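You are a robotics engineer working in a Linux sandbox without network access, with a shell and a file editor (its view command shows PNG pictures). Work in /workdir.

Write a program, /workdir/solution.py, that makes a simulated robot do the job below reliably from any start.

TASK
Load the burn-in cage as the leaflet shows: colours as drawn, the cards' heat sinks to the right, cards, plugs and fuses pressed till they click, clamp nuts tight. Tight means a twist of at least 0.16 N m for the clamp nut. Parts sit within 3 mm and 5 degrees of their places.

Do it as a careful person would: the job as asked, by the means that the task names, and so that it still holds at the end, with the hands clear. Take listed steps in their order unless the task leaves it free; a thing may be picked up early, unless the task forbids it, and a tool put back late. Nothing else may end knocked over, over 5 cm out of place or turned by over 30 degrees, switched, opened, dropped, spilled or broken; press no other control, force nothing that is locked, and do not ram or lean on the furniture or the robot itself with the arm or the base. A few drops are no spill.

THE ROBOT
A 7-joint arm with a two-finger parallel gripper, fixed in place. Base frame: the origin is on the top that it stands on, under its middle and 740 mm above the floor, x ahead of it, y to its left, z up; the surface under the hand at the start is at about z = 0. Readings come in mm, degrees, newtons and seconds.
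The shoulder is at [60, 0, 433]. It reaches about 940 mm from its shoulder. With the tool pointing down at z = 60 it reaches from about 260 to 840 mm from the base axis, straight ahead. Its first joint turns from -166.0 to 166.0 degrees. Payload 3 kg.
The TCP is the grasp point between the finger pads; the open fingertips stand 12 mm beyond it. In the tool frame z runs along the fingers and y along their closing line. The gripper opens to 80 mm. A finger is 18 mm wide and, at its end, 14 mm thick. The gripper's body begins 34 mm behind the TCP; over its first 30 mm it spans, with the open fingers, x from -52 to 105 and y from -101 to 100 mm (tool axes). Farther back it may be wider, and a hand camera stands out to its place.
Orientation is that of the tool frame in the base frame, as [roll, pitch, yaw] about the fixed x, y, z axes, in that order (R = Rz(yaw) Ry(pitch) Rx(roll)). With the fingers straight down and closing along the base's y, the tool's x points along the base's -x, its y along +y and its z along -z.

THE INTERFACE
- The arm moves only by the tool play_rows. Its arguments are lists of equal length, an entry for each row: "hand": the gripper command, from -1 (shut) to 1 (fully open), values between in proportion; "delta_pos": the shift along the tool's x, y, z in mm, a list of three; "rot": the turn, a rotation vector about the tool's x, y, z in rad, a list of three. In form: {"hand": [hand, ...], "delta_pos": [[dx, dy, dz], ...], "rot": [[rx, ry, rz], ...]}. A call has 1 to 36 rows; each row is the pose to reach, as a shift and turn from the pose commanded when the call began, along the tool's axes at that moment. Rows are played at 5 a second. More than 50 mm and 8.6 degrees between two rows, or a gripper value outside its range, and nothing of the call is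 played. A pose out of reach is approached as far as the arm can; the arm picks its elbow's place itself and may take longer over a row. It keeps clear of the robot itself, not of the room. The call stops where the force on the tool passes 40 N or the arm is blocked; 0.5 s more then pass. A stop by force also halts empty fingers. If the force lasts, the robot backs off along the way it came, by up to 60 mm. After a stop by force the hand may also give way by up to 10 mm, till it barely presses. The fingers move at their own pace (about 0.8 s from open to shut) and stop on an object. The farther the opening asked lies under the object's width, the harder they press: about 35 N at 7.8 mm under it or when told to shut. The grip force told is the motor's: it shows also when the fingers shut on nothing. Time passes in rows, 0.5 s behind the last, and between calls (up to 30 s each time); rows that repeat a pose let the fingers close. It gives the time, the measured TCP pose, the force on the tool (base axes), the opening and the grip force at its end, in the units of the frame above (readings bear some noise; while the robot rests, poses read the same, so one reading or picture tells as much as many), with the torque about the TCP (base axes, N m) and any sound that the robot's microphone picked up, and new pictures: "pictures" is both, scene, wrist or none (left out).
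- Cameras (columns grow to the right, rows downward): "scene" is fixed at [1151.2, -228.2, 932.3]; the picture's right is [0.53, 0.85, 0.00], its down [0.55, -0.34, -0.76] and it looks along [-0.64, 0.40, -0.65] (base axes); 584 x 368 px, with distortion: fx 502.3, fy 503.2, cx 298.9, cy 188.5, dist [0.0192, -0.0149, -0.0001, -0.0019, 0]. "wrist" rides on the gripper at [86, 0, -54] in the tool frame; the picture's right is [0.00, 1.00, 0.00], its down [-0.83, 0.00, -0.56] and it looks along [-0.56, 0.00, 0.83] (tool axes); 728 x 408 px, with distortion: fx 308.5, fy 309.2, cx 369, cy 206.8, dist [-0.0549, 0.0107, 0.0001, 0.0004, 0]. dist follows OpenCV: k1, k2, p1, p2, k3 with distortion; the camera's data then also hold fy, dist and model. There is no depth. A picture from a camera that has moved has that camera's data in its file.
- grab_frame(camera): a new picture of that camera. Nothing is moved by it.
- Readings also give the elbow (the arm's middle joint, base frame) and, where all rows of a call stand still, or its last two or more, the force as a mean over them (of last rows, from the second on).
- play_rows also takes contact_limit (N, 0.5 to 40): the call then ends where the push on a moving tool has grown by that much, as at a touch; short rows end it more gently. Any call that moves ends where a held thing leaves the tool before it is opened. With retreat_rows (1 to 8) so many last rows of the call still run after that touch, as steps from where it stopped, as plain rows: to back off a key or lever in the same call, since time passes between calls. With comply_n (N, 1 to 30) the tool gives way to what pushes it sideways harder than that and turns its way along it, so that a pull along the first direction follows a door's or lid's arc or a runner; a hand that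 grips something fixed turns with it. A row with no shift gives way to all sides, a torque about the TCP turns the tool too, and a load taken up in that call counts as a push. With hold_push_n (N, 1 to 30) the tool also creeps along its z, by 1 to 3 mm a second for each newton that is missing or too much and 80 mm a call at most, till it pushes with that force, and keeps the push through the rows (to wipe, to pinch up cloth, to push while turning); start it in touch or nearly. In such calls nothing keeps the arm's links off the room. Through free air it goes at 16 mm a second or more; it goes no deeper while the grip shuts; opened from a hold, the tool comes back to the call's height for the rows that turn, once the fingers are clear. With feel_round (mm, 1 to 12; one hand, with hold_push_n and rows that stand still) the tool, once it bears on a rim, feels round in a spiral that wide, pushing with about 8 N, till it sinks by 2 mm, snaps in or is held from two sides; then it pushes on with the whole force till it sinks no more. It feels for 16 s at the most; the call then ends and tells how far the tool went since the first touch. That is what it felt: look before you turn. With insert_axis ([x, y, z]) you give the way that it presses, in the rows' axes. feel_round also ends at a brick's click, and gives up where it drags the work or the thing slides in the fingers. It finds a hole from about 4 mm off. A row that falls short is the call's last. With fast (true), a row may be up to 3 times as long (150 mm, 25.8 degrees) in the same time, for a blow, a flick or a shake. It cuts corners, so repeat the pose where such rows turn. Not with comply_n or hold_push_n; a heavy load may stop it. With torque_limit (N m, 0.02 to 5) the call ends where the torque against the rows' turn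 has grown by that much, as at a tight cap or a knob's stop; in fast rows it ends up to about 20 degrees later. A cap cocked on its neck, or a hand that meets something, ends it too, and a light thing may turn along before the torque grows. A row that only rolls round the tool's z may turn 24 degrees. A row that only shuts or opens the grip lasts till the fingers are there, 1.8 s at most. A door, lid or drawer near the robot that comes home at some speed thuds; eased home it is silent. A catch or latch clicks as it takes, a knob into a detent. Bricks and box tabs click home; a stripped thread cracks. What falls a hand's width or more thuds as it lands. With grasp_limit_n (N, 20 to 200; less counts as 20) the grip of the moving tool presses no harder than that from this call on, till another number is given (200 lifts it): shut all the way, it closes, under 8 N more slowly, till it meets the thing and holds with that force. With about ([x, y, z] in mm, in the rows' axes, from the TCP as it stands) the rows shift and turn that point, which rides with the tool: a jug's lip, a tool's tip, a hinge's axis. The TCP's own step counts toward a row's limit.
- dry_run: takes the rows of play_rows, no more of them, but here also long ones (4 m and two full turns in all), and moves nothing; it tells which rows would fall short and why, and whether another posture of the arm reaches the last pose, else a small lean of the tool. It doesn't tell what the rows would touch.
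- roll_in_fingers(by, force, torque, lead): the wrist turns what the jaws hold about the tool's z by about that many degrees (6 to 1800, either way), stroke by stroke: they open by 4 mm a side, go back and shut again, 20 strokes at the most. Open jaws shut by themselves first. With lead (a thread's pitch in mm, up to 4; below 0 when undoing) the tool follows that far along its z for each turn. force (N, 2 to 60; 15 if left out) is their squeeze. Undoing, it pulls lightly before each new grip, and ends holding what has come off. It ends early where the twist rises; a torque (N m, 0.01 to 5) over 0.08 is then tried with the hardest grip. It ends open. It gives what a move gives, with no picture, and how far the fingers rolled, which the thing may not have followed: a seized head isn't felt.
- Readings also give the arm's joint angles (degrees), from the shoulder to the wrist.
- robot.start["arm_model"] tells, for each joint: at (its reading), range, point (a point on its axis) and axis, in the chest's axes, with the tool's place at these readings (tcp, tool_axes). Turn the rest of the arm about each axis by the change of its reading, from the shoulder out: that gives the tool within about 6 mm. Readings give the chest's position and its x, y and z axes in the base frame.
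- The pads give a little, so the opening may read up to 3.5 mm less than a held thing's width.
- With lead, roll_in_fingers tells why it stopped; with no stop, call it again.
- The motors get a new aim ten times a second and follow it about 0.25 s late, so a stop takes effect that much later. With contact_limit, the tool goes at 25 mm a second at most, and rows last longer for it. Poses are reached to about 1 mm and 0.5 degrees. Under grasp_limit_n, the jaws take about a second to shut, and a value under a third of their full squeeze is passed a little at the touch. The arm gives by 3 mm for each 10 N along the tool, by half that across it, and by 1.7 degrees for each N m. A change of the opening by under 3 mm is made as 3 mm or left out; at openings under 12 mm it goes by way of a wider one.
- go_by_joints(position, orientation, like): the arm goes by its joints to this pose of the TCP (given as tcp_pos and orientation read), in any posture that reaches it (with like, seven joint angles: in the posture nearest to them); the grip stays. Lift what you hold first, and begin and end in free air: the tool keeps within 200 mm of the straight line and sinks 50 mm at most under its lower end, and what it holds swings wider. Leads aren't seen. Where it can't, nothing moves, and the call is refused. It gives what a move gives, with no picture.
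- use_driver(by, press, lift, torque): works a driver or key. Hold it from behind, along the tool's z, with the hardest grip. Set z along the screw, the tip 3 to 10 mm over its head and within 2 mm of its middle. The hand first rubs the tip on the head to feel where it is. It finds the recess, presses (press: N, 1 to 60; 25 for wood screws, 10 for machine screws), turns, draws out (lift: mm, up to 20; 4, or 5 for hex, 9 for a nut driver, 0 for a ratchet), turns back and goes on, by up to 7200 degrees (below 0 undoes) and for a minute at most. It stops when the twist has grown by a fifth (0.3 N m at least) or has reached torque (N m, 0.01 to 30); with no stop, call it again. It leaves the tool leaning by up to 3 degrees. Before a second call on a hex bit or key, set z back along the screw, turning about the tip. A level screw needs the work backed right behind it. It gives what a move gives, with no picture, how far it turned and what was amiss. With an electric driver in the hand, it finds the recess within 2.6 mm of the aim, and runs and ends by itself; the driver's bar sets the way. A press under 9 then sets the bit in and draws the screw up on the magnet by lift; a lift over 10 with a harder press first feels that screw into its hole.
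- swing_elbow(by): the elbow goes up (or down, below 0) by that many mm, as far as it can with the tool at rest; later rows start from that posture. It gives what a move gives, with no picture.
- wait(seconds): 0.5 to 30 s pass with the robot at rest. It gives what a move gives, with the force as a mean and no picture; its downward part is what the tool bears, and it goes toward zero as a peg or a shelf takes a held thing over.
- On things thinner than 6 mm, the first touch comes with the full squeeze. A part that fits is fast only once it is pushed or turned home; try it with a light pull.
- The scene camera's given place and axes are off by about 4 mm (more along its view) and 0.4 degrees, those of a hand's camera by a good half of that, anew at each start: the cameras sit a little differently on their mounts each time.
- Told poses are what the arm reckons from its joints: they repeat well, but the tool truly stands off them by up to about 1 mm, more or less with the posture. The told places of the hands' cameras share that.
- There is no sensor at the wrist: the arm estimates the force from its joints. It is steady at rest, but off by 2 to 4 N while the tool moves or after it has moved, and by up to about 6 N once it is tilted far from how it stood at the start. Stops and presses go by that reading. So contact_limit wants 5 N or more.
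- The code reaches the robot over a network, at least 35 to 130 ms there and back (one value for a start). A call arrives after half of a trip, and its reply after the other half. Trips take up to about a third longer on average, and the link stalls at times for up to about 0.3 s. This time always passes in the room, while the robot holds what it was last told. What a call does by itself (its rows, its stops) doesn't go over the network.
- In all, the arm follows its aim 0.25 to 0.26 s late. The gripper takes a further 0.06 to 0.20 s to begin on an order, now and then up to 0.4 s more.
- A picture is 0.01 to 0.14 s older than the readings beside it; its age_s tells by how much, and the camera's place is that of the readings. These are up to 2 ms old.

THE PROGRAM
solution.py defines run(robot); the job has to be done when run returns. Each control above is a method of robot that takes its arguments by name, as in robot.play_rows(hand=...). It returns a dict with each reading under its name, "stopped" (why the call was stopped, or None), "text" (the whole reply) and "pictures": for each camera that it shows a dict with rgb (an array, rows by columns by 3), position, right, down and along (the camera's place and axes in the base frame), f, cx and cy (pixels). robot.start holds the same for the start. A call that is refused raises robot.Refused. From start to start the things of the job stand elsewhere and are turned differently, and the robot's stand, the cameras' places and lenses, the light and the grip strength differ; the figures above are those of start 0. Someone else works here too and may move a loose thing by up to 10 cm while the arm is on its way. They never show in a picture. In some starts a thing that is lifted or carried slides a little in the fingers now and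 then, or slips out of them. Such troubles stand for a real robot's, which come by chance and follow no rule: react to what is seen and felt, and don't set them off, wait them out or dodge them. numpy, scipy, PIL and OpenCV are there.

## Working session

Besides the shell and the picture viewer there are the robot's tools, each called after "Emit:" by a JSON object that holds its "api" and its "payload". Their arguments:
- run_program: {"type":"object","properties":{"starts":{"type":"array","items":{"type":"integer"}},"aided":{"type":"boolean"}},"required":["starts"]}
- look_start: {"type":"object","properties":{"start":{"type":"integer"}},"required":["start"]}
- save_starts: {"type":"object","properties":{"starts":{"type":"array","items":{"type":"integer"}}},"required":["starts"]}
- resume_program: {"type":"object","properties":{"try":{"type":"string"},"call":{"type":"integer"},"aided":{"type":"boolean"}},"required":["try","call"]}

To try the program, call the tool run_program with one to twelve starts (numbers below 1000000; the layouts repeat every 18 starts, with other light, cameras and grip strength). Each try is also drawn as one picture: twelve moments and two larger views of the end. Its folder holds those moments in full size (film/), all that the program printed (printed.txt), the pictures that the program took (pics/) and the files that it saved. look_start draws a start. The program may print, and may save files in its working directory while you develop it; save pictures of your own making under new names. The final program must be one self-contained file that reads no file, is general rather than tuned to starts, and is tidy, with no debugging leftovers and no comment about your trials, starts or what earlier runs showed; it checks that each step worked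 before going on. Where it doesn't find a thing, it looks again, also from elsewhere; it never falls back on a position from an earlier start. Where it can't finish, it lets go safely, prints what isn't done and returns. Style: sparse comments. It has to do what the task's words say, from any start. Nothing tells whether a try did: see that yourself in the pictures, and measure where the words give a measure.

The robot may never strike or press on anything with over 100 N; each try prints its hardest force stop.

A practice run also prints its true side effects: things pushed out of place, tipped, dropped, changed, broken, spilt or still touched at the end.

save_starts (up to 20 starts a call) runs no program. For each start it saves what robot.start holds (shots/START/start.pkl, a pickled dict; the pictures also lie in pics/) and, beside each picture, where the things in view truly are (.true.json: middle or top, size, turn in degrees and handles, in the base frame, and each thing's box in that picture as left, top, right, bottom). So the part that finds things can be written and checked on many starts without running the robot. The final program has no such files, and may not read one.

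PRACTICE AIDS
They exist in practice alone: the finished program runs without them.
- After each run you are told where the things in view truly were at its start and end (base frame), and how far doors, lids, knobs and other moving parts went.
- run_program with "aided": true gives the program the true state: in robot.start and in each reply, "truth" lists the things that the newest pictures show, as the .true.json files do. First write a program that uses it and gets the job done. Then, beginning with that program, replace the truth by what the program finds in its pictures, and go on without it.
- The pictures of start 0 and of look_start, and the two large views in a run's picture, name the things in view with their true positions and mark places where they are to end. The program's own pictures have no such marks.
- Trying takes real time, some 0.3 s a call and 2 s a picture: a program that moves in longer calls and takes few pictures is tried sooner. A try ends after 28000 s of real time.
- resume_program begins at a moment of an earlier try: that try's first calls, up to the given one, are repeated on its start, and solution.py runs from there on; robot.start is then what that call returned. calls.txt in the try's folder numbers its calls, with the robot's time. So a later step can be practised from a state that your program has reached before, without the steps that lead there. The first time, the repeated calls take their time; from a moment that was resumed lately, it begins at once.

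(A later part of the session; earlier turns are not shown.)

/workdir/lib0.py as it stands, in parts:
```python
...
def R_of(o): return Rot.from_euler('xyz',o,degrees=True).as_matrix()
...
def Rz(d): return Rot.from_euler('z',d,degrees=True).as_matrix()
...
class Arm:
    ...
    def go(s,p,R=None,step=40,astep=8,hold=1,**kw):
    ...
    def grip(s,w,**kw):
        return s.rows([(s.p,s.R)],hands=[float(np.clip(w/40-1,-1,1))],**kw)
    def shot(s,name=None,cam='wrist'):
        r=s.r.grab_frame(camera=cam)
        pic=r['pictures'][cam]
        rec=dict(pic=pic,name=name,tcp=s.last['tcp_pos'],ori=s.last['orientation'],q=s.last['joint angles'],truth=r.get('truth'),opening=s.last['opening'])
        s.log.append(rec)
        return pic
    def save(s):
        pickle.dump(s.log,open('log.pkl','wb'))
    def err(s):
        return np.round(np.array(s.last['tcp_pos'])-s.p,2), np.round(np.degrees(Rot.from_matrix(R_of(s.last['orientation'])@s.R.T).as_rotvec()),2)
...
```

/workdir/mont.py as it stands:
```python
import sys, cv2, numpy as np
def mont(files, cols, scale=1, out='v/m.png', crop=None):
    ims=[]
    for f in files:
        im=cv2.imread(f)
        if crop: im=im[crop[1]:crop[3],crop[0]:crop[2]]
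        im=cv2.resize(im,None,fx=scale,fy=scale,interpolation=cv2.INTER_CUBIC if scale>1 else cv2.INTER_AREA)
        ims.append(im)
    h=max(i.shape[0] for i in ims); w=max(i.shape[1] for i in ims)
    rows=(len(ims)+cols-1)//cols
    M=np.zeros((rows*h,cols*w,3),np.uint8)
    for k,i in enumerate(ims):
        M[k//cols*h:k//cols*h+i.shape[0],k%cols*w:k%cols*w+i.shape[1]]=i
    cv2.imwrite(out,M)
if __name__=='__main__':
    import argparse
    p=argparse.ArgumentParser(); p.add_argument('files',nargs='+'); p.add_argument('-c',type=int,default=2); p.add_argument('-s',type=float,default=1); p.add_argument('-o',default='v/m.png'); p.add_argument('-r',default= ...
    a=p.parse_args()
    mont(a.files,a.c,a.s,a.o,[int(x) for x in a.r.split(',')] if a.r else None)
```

View /workdir/v/a.png

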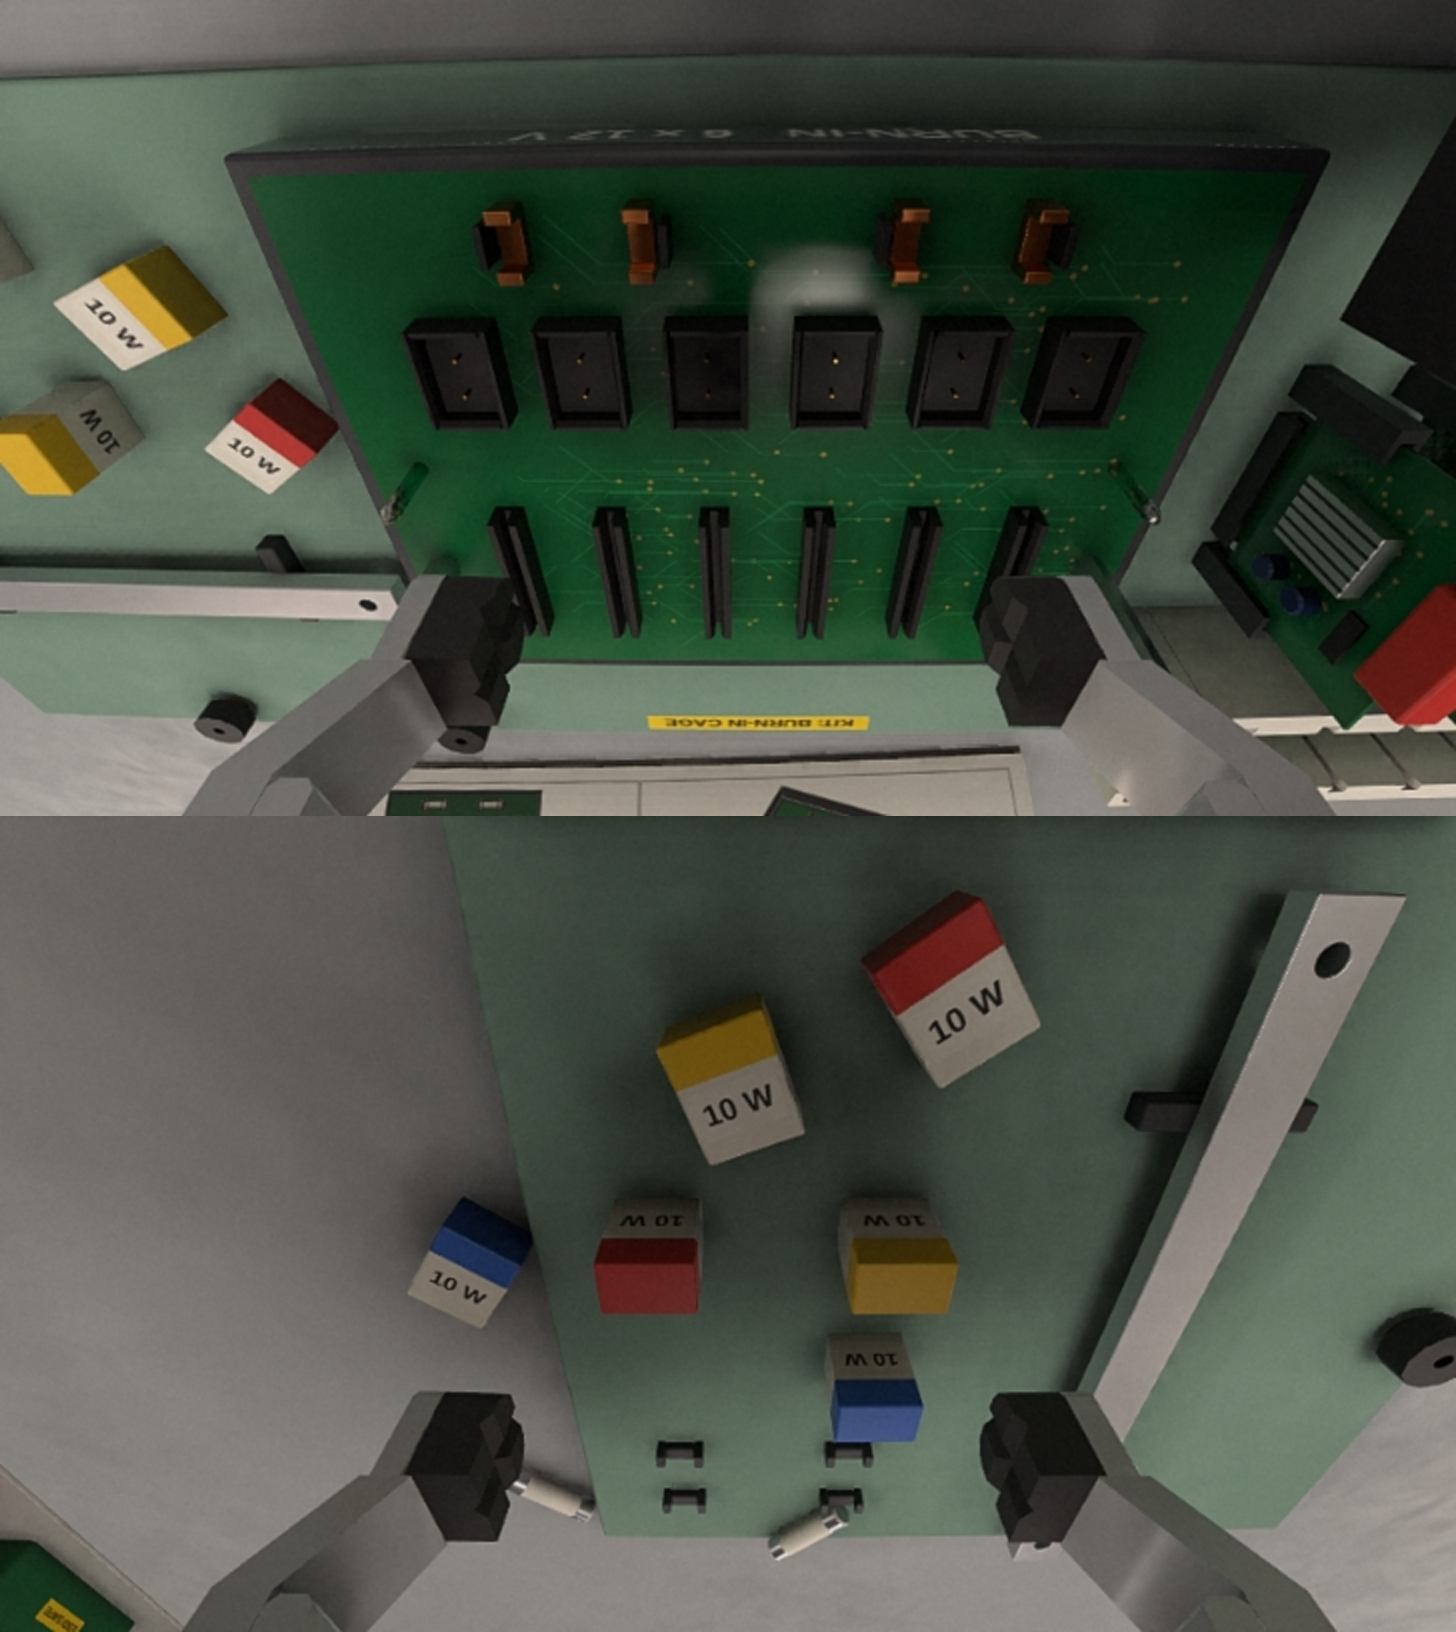

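View /workdir/v/b.png

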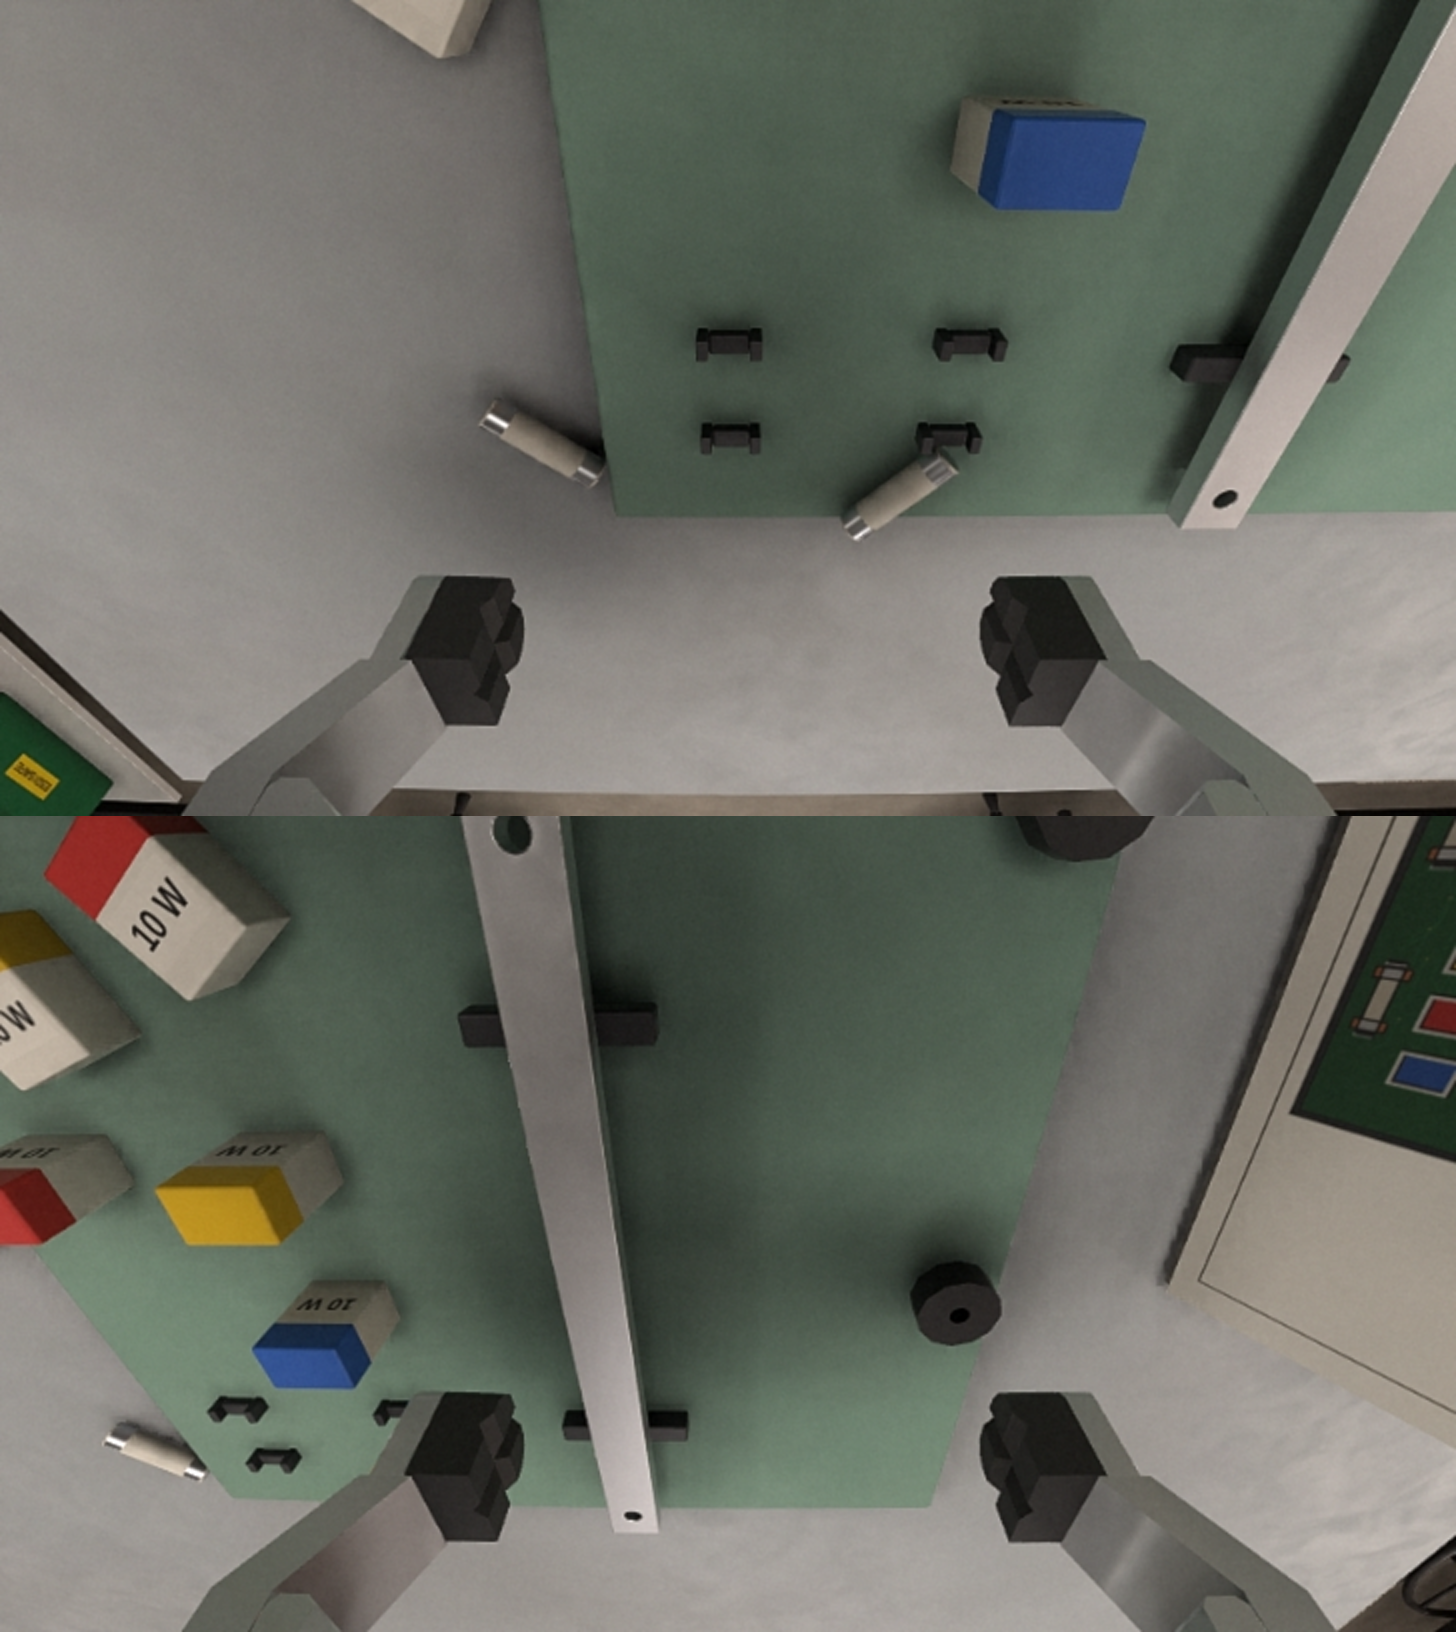

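View /workdir/v/c.png

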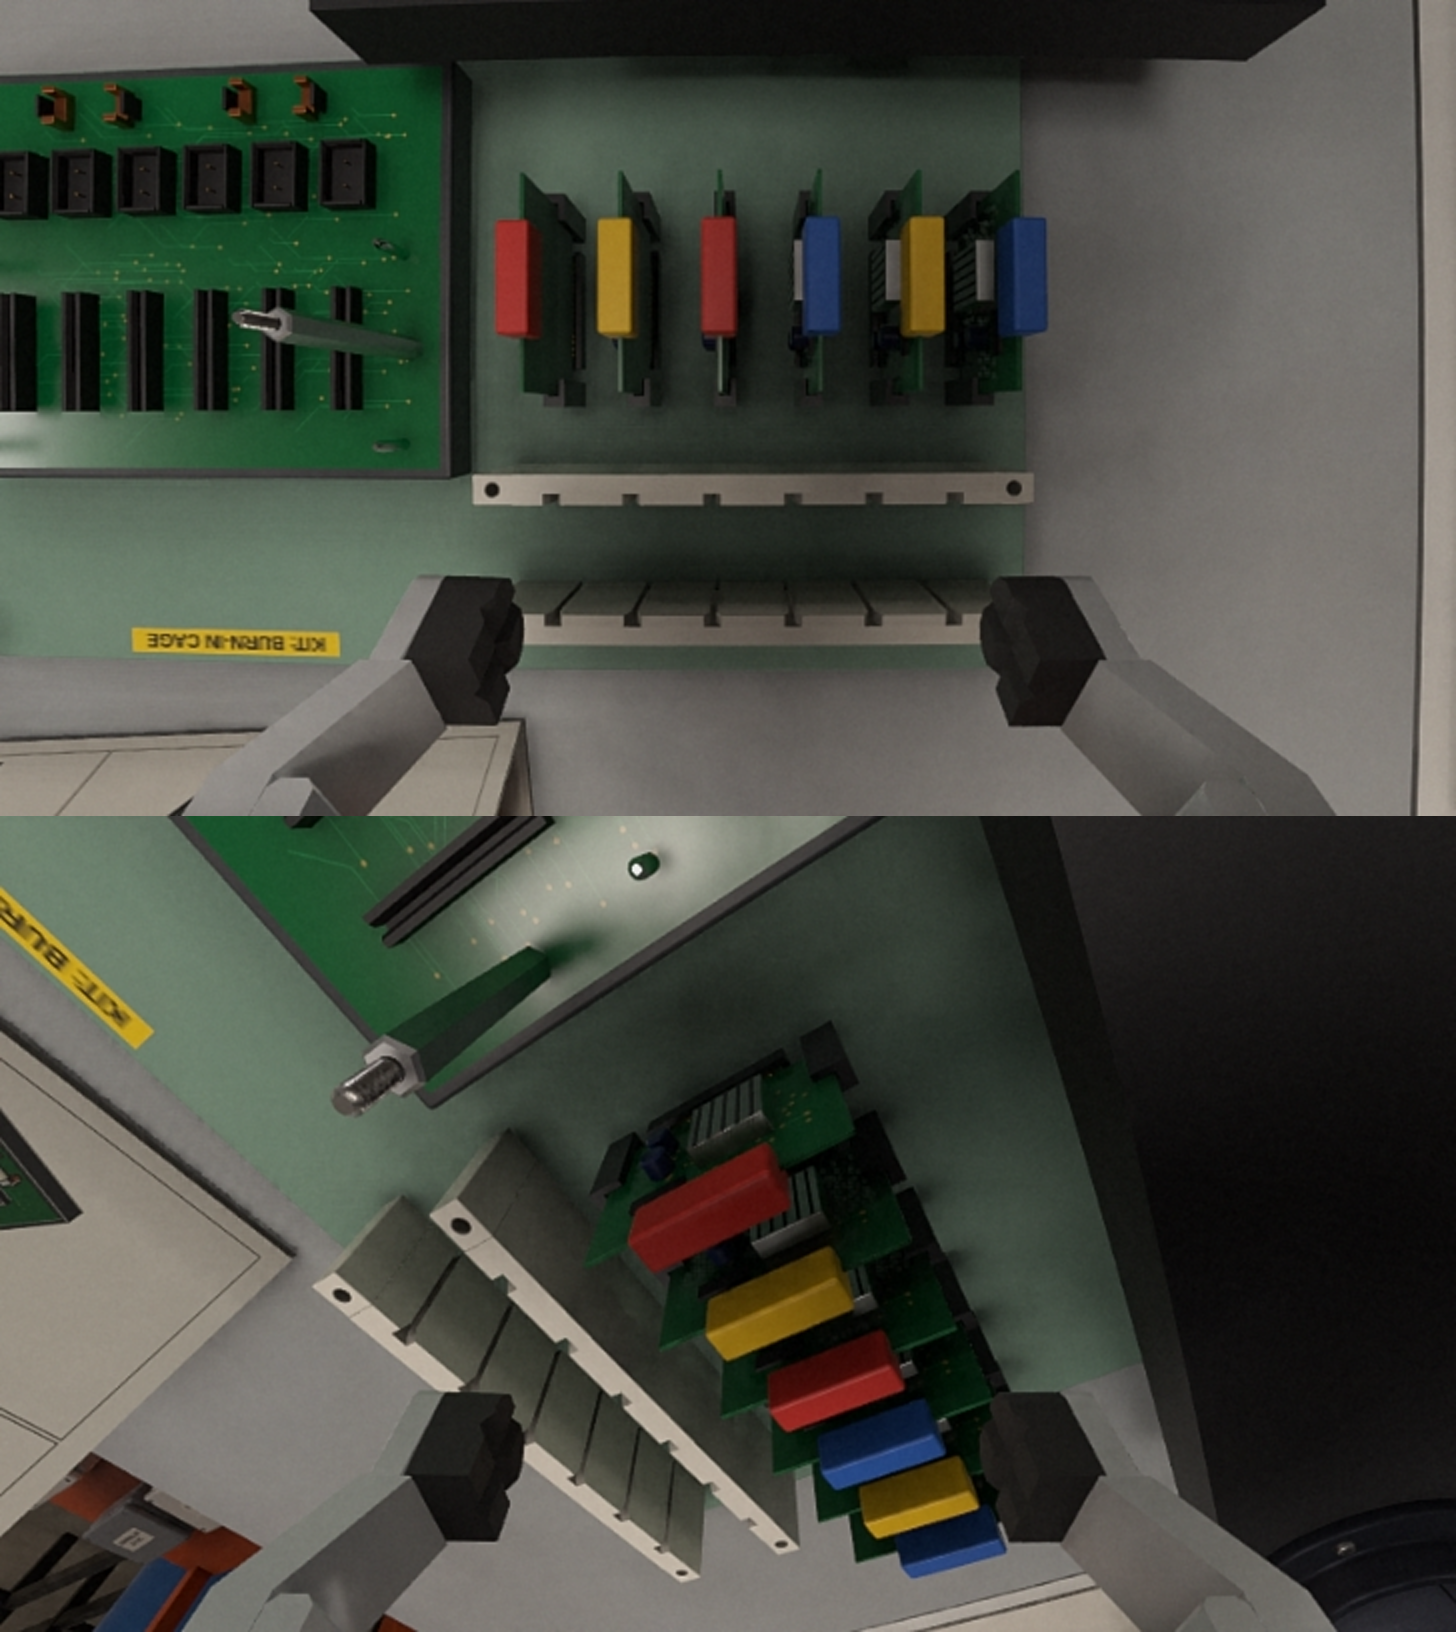

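```bash
cd /workdir; cat > tools.py <<'E'
import numpy as np, cv2, pickle
from scipy.spatial.transform import Rotation as Rot
from lib0 import *
class Cam:
    def __init__(s,pic,pos=None,R=None):
        s.rgb=pic['rgb']; s.pos=np.array(pic['position'],float) if pos is None else pos
        if R is None:
            M=np.array([pic['right'],pic['down'],pic['along']],float).T
            u,_,v=np.linalg.svd(M); R=u@v
        s.R=R; s.f=np.array([pic['f'],pic.get('fy',pic['f'])]); s.c=np.array([pic['cx'],pic['cy']]); s.d=np.array(pic['dist'],float)
    def proj(s,P):
        q=(np.asarray(P,float)-s.pos)@s.R
        x=q[...,0]/q[...,2]; y=q[...,1]/q[...,2]; r2=x*x+y*y; k1,k2,p1,p2,k3=s.d
        g=1+r2*(k1+r2*(k2+r2*k3))
        return np.stack([x*g+2*p1*x*y+p2*(r2+2*x*x),y*g+p1*(r2+2*y*y)+2*p2*x*y],-1)*s.f+s.c
    def ray(s,uv):
        uv=np.asarray(uv,float); K=np.array([[s.f[0],0,s.c[0]],[0,s.f[1],s.c[1]],[0,0,1]])
        n=cv2.undistortPointsIter(uv.reshape(-1,1,2),K,s.d,None,None,(3,30,1e-9)).reshape(-1,2)
        return (np.c_[n,np.ones(len(n))]@s.R.T).reshape(uv.shape[:-1]+(3,))
    def onz(s,uv,z):
        d=s.ray(uv); return s.pos+d*((z-s.pos[2])/d[...,2:3])
def ortho(cam,x0,x1,y0,y1,z,res=4,grid=10,gamma=1):
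    X,Y=np.meshgrid(x0+(np.arange(int((x1-x0)*res))+.5)/res,y1-(np.arange(int((y1-y0)*res))+.5)/res)
    uv=cam.proj(np.stack([X,Y,np.full_like(X,z)],-1)).astype(np.float32)
    im=cv2.remap(cam.rgb[...,::-1],uv[...,0],uv[...,1],cv2.INTER_CUBIC)
    im=(255*(im/255.)**gamma).astype(np.uint8)
    if grid:
        ov=im.copy()
        for x in np.arange(np.ceil(x0/grid)*grid,x1,grid):
            u=int(round((x-x0)*res)); cv2.line(ov,(u,0),(u,im.shape[0]),(255,255,0),1)
        for y in np.arange(np.ceil(y0/grid)*grid,y1,grid):
            v=int(round((y1-y)*res)); cv2.line(ov,(0,v),(im.shape[1],v),(255,255,0),1)
        im=cv2.addWeighted(im,.8,ov,.2,0)
        for x in np.arange(np.ceil(x0/grid/2)*grid*2,x1,grid*2): cv2.putText(im,str(int(x)),(int((x-x0)*res)+2,12),0,.4,(0,255,255),1)
        for y in np.arange(np.ceil(y0/grid/2)*grid*2,y1,grid*2): cv2.putText(im,str(int(y)),(0,int((y1-y)*res)-2),0,.4,(0,255,255),1)
    return im
def tri(obs):
    A=np.zeros((3,3)); b=np.zeros(3)
    for c,uv in obs:
        d=c.ray(uv); d/=np.linalg.norm(d); M=np.eye(3)-np.outer(d,d); A+=M; b+=M@c.pos
    P=np.linalg.solve(A,b)
    return P,[np.round(c.proj(P)-uv,1) for c,uv in obs]
E
python3 -c "
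from tools import *
L=pickle.load(open('runs/003_start0/log.pkl','rb'))
names=set()
for i,r in enumerate(L):
    c=Cam(r['pic']); R=R_of(r['ori'])
    print(i,np.round(R.T@(c.pos-r['tcp']),2),np.round(Rot.from_matrix(R.T@c.R).as_euler('xyz',degrees=True),2),len(r['truth'] or []))
    for t in r['truth'] or []: names.add((t['name'],tuple(t['centre'])))
print(sorted(names))
c=[Cam(r['pic']) for r in L]
def T(n,*o): 
    P,e=tri([(c[i],np.array([u,v])/2-.25) for i,u,v in o]); print(n,P.round(1),e)
T('board FL',(5,1049,112),(7,251,997-816),(9,1330,153))
T('board FR',(5,471,113),(9,224,158))
T('board BL',(5,1051,551),(7,994,990-816),(15,450,478))
T('post top L',(5,1170,420),(7,783,1300-816),(15,242,319),(17,347,1100-816))
T('post sh L',(5,1135,419),(7,779,1240-816),(15,282,323),(17,393,1067-816))
T('pin FL',(5,1025,311),(7,587,1100-816),(9,1153,517),(15,378,243),(17,637,869-816))
T('sock pin',(5,953,243),(9,1075,391),(7,506,1165-816))
T('guide hole',(5,1159,571),(7,1085,862-816),(15,491,490),(17,461,1226-816))
T('nut',(3,357,59),(13,959,1315-816),(5,177,712))
T('nut2',(3,825,55),(4,195,890-816))
T('bar hole',(5,414,492),(9,368,604),(11,1332,959-816),(13,513,835-816))
T('bar hole2',(12,1225,498),(13,633,1516-816))
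T('stand',(7,150,1197-816),(15,310,10))
T('stand2',(7,269,1115-816),(15,362,62),(9,1341,319))
T('leaf BR',(2,477,917-816),(3,442,275),(1,85,114),(13,1166,1284-816))
T('leaf BL',(1,1126,25),(4,1166,1011-816),(7,1410,897-816),(17,295,1255-816))
T('mat FR',(12,616,517),(13,235,1498-816),(11,605,1535-816))
T('mat BR',(13,931,1507-816),(11,1276,1527-816),(3,37,124))
"
```

```text
0 [ 84.5    0.6  -55.78] [-3.417e+01  6.000e-02  9.008e+01] 16
1 [ 84.65   0.93 -55.89] [-3.415e+01  6.000e-02  9.009e+01] 16
2 [ 84.61   0.83 -55.99] [-3.417e+01  5.000e-02  9.010e+01] 16
3 [ 85.11   0.98 -56.27] [-3.422e+01  4.000e-02  9.002e+01] 16
4 [ 84.83   0.88 -55.95] [-3.424e+01  4.000e-02  9.000e+01] 16
5 [ 86.32   0.9  -56.2 ] [-3.419e+01  8.000e-02  9.000e+01] 16
6 [ 87.13   0.49 -55.37] [-3.417e+01 -5.000e-02  9.003e+01] 16
7 [ 86.5    0.3  -55.85] [-3.419e+01 -6.000e-02  9.003e+01] 16
8 [ 86.6   0.5 -56.4] [-3.410e+01 -7.000e-02  9.004e+01] 16
9 [ 85.4    0.95 -56.2 ] [-3.421e+01  8.000e-02  9.001e+01] 16
10 [ 85.3    0.75 -56.35] [-3.412e+01  6.000e-02  8.998e+01] 16
11 [ 87.26   0.53 -55.46] [-3.419e+01 -4.000e-02  9.003e+01] 16
12 [ 86.9    0.3  -56.45] [-3.417e+01 -4.000e-02  9.003e+01] 16
13 [ 86.3    0.3  -56.25] [-3.417e+01 -6.000e-02  9.002e+01] 16
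14 [ 86.4    0.2  -56.35] [-34.18   0.    90.01] 16
15 [ 86.54   0.86 -56.22] [-34.19   0.13  90.  ] 16
16 [ 85.1   0.9 -56.3] [-3.421e+01  6.000e-02  9.001e+01] 16
17 [ 84.56   0.26 -56.3 ] [-3.420e+01  2.000e-02  9.005e+01] 16
[('blue driver card', (-98.0, 305.0, 50.0)), ('blue driver card', (-26.0, 305.0, 50.0)), ('blue load plug', (495.0, 158.0, 8.0)), ('blue load plug', (530.0, 277.0, 23.0)), ('card guide', (-3.0, 383.0, 33.0)), ('card guide', (-3.0, 439.0, 33.0)), ('cartridge fuse', (617.0, 158.0, 5.0)), ('hold-down bar', (515.0, 357.0, 20.0)), ('red driver card', (10.0, 305.0, 50.0)), ('red driver card', (82.0, 305.0, 50.0)), ('red load plug', (416.0, 282.0, 16.0)), ('red load plug', (480.0, 215.0, 23.0)), ('yellow driver card', (-62.0, 305.0, 50.0)), ('yellow driver card', (46.0, 305.0, 50.0)), ('yellow load plug', (436.0, 236.0, 16.0)), ('yellow load plug', (480.0, 277.0, 23.0))]
board FL [126.8 192.2  31.3] [array([-2.6,  2.6]), array([-8.8, -2.9]), array([-2.2,  2.6])]
board FR [373.3 191.7  33.2] [array([0.1, 0.1]), array([-0.2, -0. ])]
board BL [126.1 379.4  34.8] [array([0.5, 1.5]), array([-4.5, -2.4]), array([-1.5,  1. ])]
post top L [143.9 323.  128.4] [array([-3.9,  2. ]), array([-11.1,  -1.7]), array([-2. ,  0.9]), array([1.1, 8.6])]
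post sh L [143.8 322.8 113.8] [array([-3. ,  1.7]), array([-11.3,  -4.2]), array([-3.5,  1.9]), array([1.3, 7.1])]
pin FL [147.7 280.8  53. ] [array([-1.5,  1. ]), array([-8., -1.]), array([-2.4, -0.2]), array([-1.4,  1.1]), array([-0.2,  6.3])]
sock pin [171.5 251.7  38.3] [array([-2. ,  2.6]), array([-1.5,  3.1]), array([-7.2, -2.8])]
guide hole [ 97.7 381.2  58.9] [array([-2.4,  0.4]), array([-7.7, -2.5]), array([-1.2,  0.7]), array([-1. ,  4.3])]
nut [618.6 429.7 -62.3] [array([-92.4, -63.2]), array([146.8, -73.9]), array([-17.3, -58.2])]
nut2 [396.  461.2  21.2] [array([-0.1,  1.3]), array([-0.5, -1.2])]
bar hole [424.4 319.4 126.4] [array([-133.2,  -40.7]), array([-190.9,  137.2]), array([-232.6,  -20.8]), array([-14425.6,  12022.6])]
bar hole2 [383.8 230.5 192.4] [array([-158. , -250.1]), array([21.4, 89.3])]
stand [151.3 205.7  90.5] [array([ 0.2, -0.7]), array([-0.4, -0.2])]
stand2 [144.3 214.9  68.5] [array([-8.6, -0.2]), array([0.9, 2.7]), array([-4.9,  1.2])]
leaf BR [ 640.2  565.8 -124.8] [array([-58.9, -24.3]), array([-48.3, -22.5]), array([  0.2, -25.6]), array([115.9, -67.8])]
leaf BL [106.7 502.5   4.1] [array([-2.4, -0.6]), array([ 0. , -0.6]), array([-5.8, -0.4]), array([-1.9,  4.1])]
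mat FR [545.6 212.2 101.2] [array([1.000e-01, 1.863e+02]), array([ 215.5, -107.5]), array([ -32.1, -114. ])]
mat BR [592.2 382.3 104.3] [array([427.6,  10. ]), array([-119.6,  -42.2]), array([-4398.8, -2645. ])]
```

```bash
cd /workdir; python3 -c "
from tools import *
for s in [0,1,2,9,11,14]:
    d=pickle.load(open(f'shots/{s}/start.pkl','rb')); print(s,d['arm_model']['point'][0],d['arm_model']['range'])
L=pickle.load(open('runs/003_start0/log.pkl','rb'))
c=[Cam(r['pic']) for r in L]
def T(n,*o): 
    P,e=tri([(c[i],np.array([u,v])/2-.25) for i,u,v in o]); print(n,P.round(1),e)
T('nut',(3,357,59),(14,959,1315-816),(5,177,712))
T('bar hole',(5,414,492),(9,368,604),(12,1332,959-816),(14,513,835-816))
T('bar hole2',(13,1225,498),(14,633,1516-816))
T('leaf BR',(2,477,917-816),(3,442,275),(1,85,114),(14,1166,1284-816))
T('mat FR',(13,616,517),(14,235,1498-816),(12,605,1535-816))
T('mat BR',(14,931,1507-816),(12,1276,1527-816),(3,37,124))
"
python3 mont.py runs/003_start0/pics/005_wrist.png shots/11/pics/000_scene.png shots/7/pics/000_scene.png shots/14/pics/000_scene.png -c 2 -s 1.3 -o v/a.png
```

```text
0 [60.0, 0.0, 0.0] [[-164.0, 164.0], [-99.0, 99.0], [-164.0, 164.0], [6.0, 174.0], [-164.0, 164.0], [-33.0, 179.0], [-209.0, 119.0]]
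1 [60.0, 0.0, 0.0] [[-164.0, 164.0], [-99.0, 99.0], [-164.0, 164.0], [6.0, 174.0], [-164.0, 164.0], [-33.0, 179.0], [-209.0, 119.0]]
2 [60.0, 0.0, 0.0] [[-164.0, 164.0], [-99.0, 99.0], [-164.0, 164.0], [6.0, 174.0], [-164.0, 164.0], [-33.0, 179.0], [-209.0, 119.0]]
9 [60.0, 0.0, 0.0] [[-164.0, 164.0], [-99.0, 99.0], [-164.0, 164.0], [6.0, 174.0], [-164.0, 164.0], [-33.0, 179.0], [-209.0, 119.0]]
11 [60.0, 0.0, 0.0] [[-164.0, 164.0], [-99.0, 99.0], [-164.0, 164.0], [6.0, 174.0], [-164.0, 164.0], [-33.0, 179.0], [-209.0, 119.0]]
14 [60.0, 0.0, 0.0] [[-164.0, 164.0], [-99.0, 99.0], [-164.0, 164.0], [6.0, 174.0], [-164.0, 164.0], [-33.0, 179.0], [-209.0, 119.0]]
nut [520.2 459.9  21.4] [array([0.7, 1. ]), array([-4.2, -2.8]), array([-2.4,  2.5])]
bar hole [404.1 357.6  22. ] [array([-1.4,  3. ]), array([-1.1,  1.1]), array([-8.6, -0.4]), array([-3.2, -5.1])]
bar hole2 [620.1 360.2  24. ] [array([0., 0.]), array([-0., -0.])]
leaf BR [523.4 531.3   5.8] [array([1. , 0.9]), array([1.2, 1.2]), array([-1.7,  0.7]), array([-3.8, -0.7])]
mat FR [644.6 180.1   4.9] [array([0.4, 0.2]), array([-0. , -0.2]), array([-0.3,  0. ])]
mat BR [635.  476.2  10.6] [array([-2.2, -1.2]), array([ 1.1, -0.3]), array([-1.3,  2. ])]
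```

View /workdir/v/a.png

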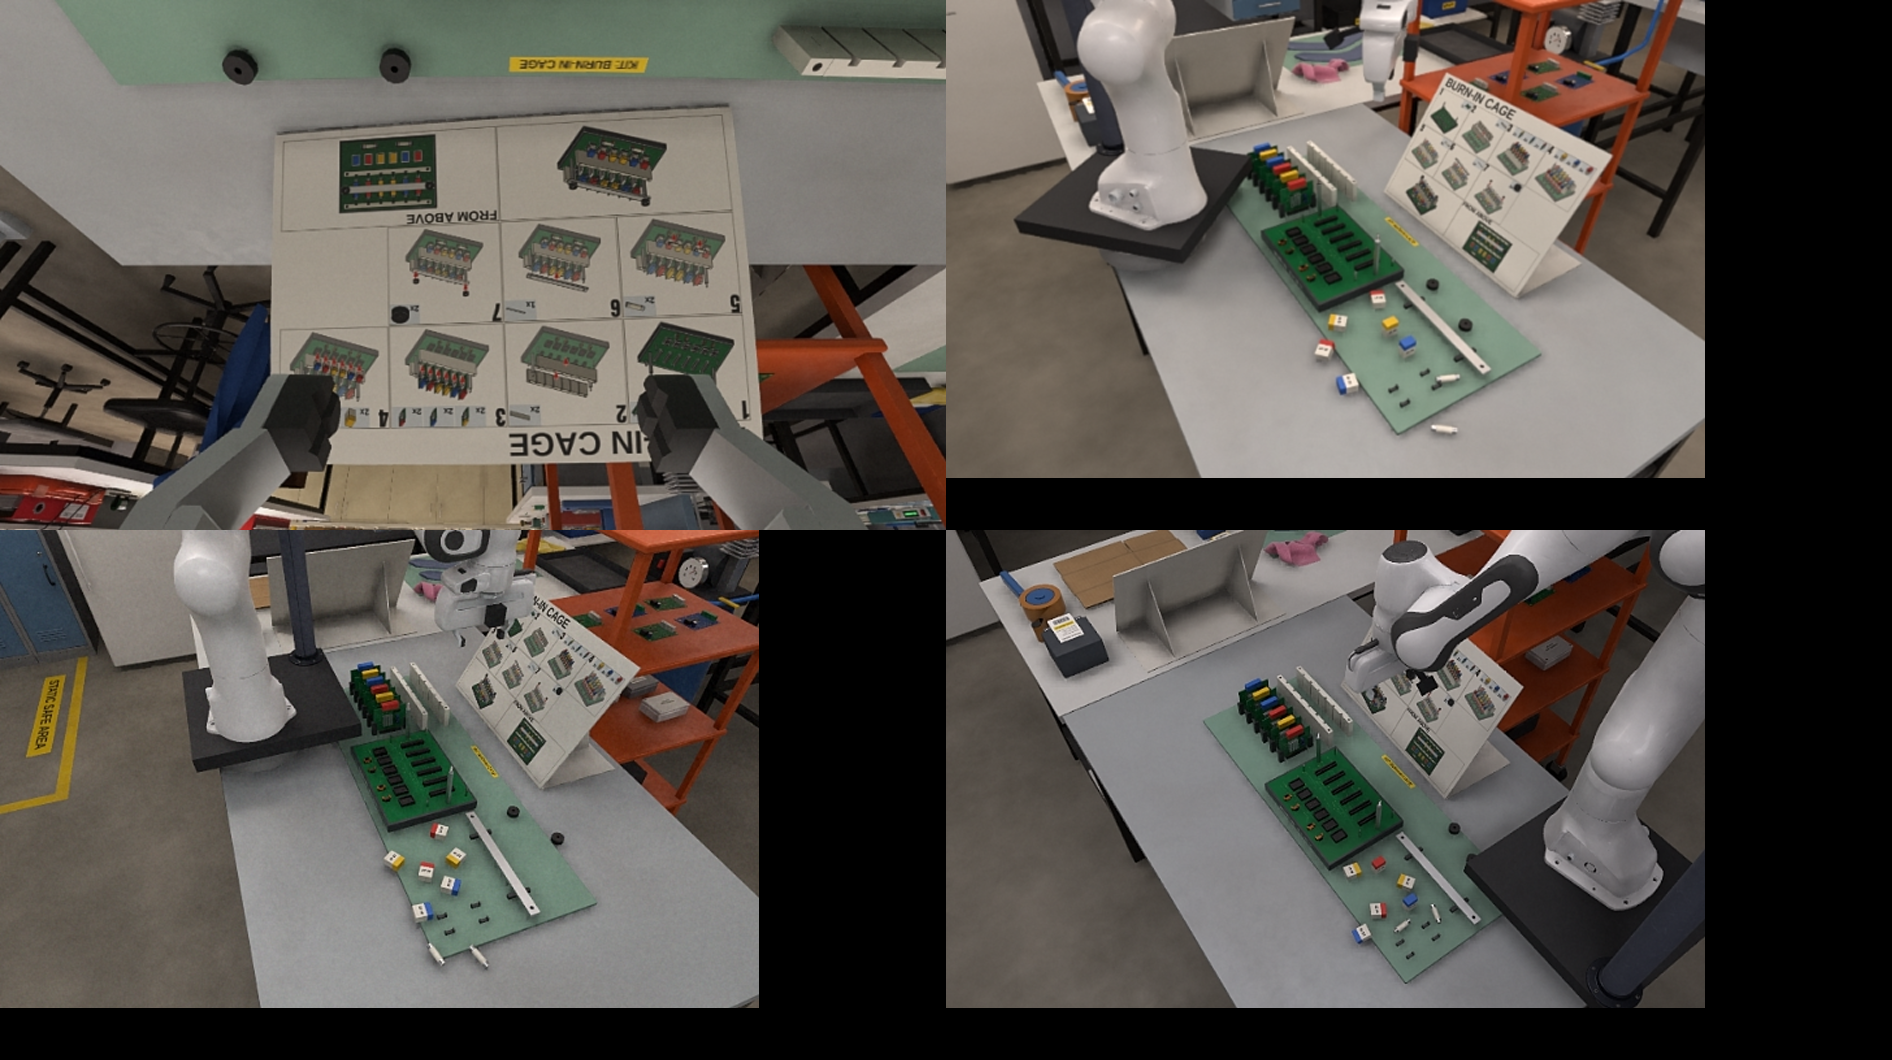

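```bash
cd /workdir; cat > e2.py <<'E'
def run(robot):
    a=Arm(robot)
    sc=robot.start['pictures']['scene']
    al=np.array(sc['along']); ri=np.array(sc['right']); dn=np.array(sc['down'])
    P=np.array(sc['position'])+al*430+dn*70
    print(P)
    r=a.go(P+[-60,0,40],hold=0)
    for k in range(4):
        g=robot.grab_frame(camera='wrist'); print(g['text'].replace('\n','; ')[:300],g['pictures']['wrist']['position'],g['pictures']['wrist']['age_s'])
        w=robot.wait(seconds=.5); print(w['time'],w['tcp_pos'],w['contact_force'])
    # tool z along picture-down; spin about it
    for spin,w in [(0,80),(90,80),(90,20),(180,20)]:
        z=dn; x=-al; R=np.array([x,np.cross(z,x),z]).T@Rz(spin)
        r=a.go(P,R,hold=2); a.grip(w)
        print(spin,a.err(),r['joint angles'],r['opening'],a.last['opening'])
        a.shot(cam='scene'); a.shot()
    a.grip(0); a.shot(); print(a.last['text'])
    a.save()
E
cat lib0.py e2.py > solution.py
```

```text
(no output)
```

Emit:
{"api": "run_program", "payload": {"starts": [1]}}

```text
start 1: the program ran to its end; ended at 25 s after 27 calls; force stops 0; side effects: none; picture: runs/004_start1/film.png
truly, at the start (base frame, mm): card guide middle [97.0, 383.0, 33.0], turned 0.0 degrees; card guide middle [97.0, 439.0, 33.0], turned 180.0 degrees; hold-down bar middle [615.0, 357.0, 20.0], turned 0.0 degrees; red driver card middle [110.0, 305.0, 50.0], turned 0.0 degrees; red load plug middle [585.0, 191.0, 16.0], turned -130.0 degrees; blue driver card middle [2.0, 305.0, 50.0], turned 0.0 degrees; blue load plug middle [643.0, 270.0, 16.0], turned -142.0 degrees; yellow driver card middle [146.0, 305.0, 50.0], turned 0.0 degrees; yellow load plug middle [542.0, 195.0, 16.0], turned 116.0 degrees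; yellow driver card middle [38.0, 305.0, 50.0], turned 0.0 degrees; yellow load plug middle [594.0, 319.0, 16.0], turned -91.0 degrees; red driver card middle [182.0, 305.0, 50.0], turned 0.0 degrees; red load plug middle [530.0, 277.0, 23.0], turned 0.0 degrees; blue driver card middle [74.0, 305.0, 50.0], turned 0.0 degrees; blue load plug middle [630.0, 215.0, 23.0], turned 0.0 degrees; cartridge fuse middle [728.0, 186.0, 13.0], turned 132.0 degrees
truly, at the end (base frame, mm): hold-down bar middle [615.0, 357.0, 20.0], turned 0.0 degrees; red driver card middle [110.0, 305.0, 50.0], turned 0.0 degrees; red load plug middle [585.0, 191.0, 16.0], turned -130.0 degrees; blue driver card middle [2.0, 305.0, 50.0], turned 0.0 degrees; blue load plug middle [643.0, 270.0, 16.0], turned -142.0 degrees; yellow load plug middle [542.0, 195.0, 16.0], turned 116.0 degrees; yellow driver card middle [38.0, 305.0, 50.0], turned 0.0 degrees; yellow load plug middle [594.0, 319.0, 16.0], turned -91.0 degrees; blue driver card middle [74.0, 305.0, 50.0], turned 0.0 degrees; blue load plug middle [630.0, 215.0, 23.0], turned 0.0 degrees; cartridge fuse middle [728.0, 186.0, 13.0], turned 132.0 degrees; cartridge fuse middle [768.0, 226.0, 5.0], turned -144.0 degrees; clamp nut middle [616.0, 485.0, 10.0], turned -177.0 degrees
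[786.547 -50.289 373.947]
taken [640.  -50.3 470.1] 0.045
3.8 [726.3, -49.9, 413.8] [-1.4, 0.7, 1.0]
taken [639.8 -49.8 469.7] 0.032
5.0 [726.3, -49.9, 413.7] [-1.4, 0.8, 1.0]
taken [639.9 -49.8 469.7] 0.039
6.0 [726.3, -49.9, 413.7] [-1.4, 0.7, 0.9]
taken [639.9 -49.8 469.7] 0.035
7.1 [726.3, -49.9, 413.7] [-1.4, 0.7, 0.9]
0 (array([-0.35,  0.79, -0.25]), array([ 0.08, -0.01,  0.06])) [5.8, 24.0, -9.3, 104.2, -52.0, 26.8, -99.3] 79.9 79.9
90 (array([ 0.15,  0.59, -0.45]), array([-0.11,  0.02,  0.19])) [19.6, 25.7, -24.8, 105.2, -41.9, 22.9, -15.1] 79.9 79.9
90 (array([ 0.15,  0.59, -0.45]), array([-0.11,  0.02,  0.19])) [19.6, 25.7, -24.8, 105.2, -41.9, 22.9, -15.1] 79.9 20.5
180 (array([-0.05,  0.69, -0.05]), array([ 0.01, -0.21, -0.07])) [34.5, 29.8, -41.3, 106.9, -25.7, 18.8, 65.1] 20.5 20.5
time: 24.6
tcp_pos: [786.5, -49.5, 373.9]
orientation: [179.8, 42.2, 139.8]
contact_force: [0.5, 0.7, 1.4]
mean force: [0.46, 0.71, 1.36]
torque: [-0.12, 0.17, -0.02]
opening: 0.0
grip_force: 24.0
joint angles: [34.5, 29.8, -41.3, 106.9, -25.7, 18.8, 65.1]
elbow: [263.9, 74.0, 677.0]
joints allow a turn about the tool's z of: [110.0, -290.0]
chest position: [0.0, -0.3, 432.9]
chest axes: [[1.0, 0.0, 0.0], [0.0, 1.0, 0.0], [0.0, 0.0, 1.0]]
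```

```bash
cd /workdir; python3 -c "
from tools import *
L=pickle.load(open('runs/004_start1/log.pkl','rb'))
ims=[]
for i in (0,2,4,6):
    r=L[i]; c=Cam(r['pic']); R=R_of(r['ori']); p=np.array(r['tcp'])
    # express camera in the tool frame, view plane through the TCP
    A=np.eye(3)
    if i in(0,6): A=np.array([[0,1,0],[0,0,-1],[-1,0,0.]]).T
    else: A=np.array([[1,0,0],[0,0,-1],[0,1,0.]]).T
    M=R@A
    c2=Cam(r['pic'],M.T@(c.pos-p),M.T@c.R); print(c2.pos)
    ims.append(ortho(c2,-130,130,-30,200,0,3,10))
cv2.imwrite('v/a.png',np.vstack([np.hstack(ims[:2]),np.hstack(ims[2:])]))
cv2.imwrite('v/b.png',np.vstack([cv2.resize(L[i]['pic']['rgb'][250:,200:540,::-1],None,fx=3,fy=3,interpolation=cv2.INTER_CUBIC) for i in (5,8)]))
"
```

```text
[ 2.18188973e-01  6.99809391e+01 -4.30699757e+02]
[   2.05463933   69.72003236 -430.57113877]
[   2.05463933   69.72003236 -430.57113877]
[  0.73542084  68.52388626 430.58915008]
```

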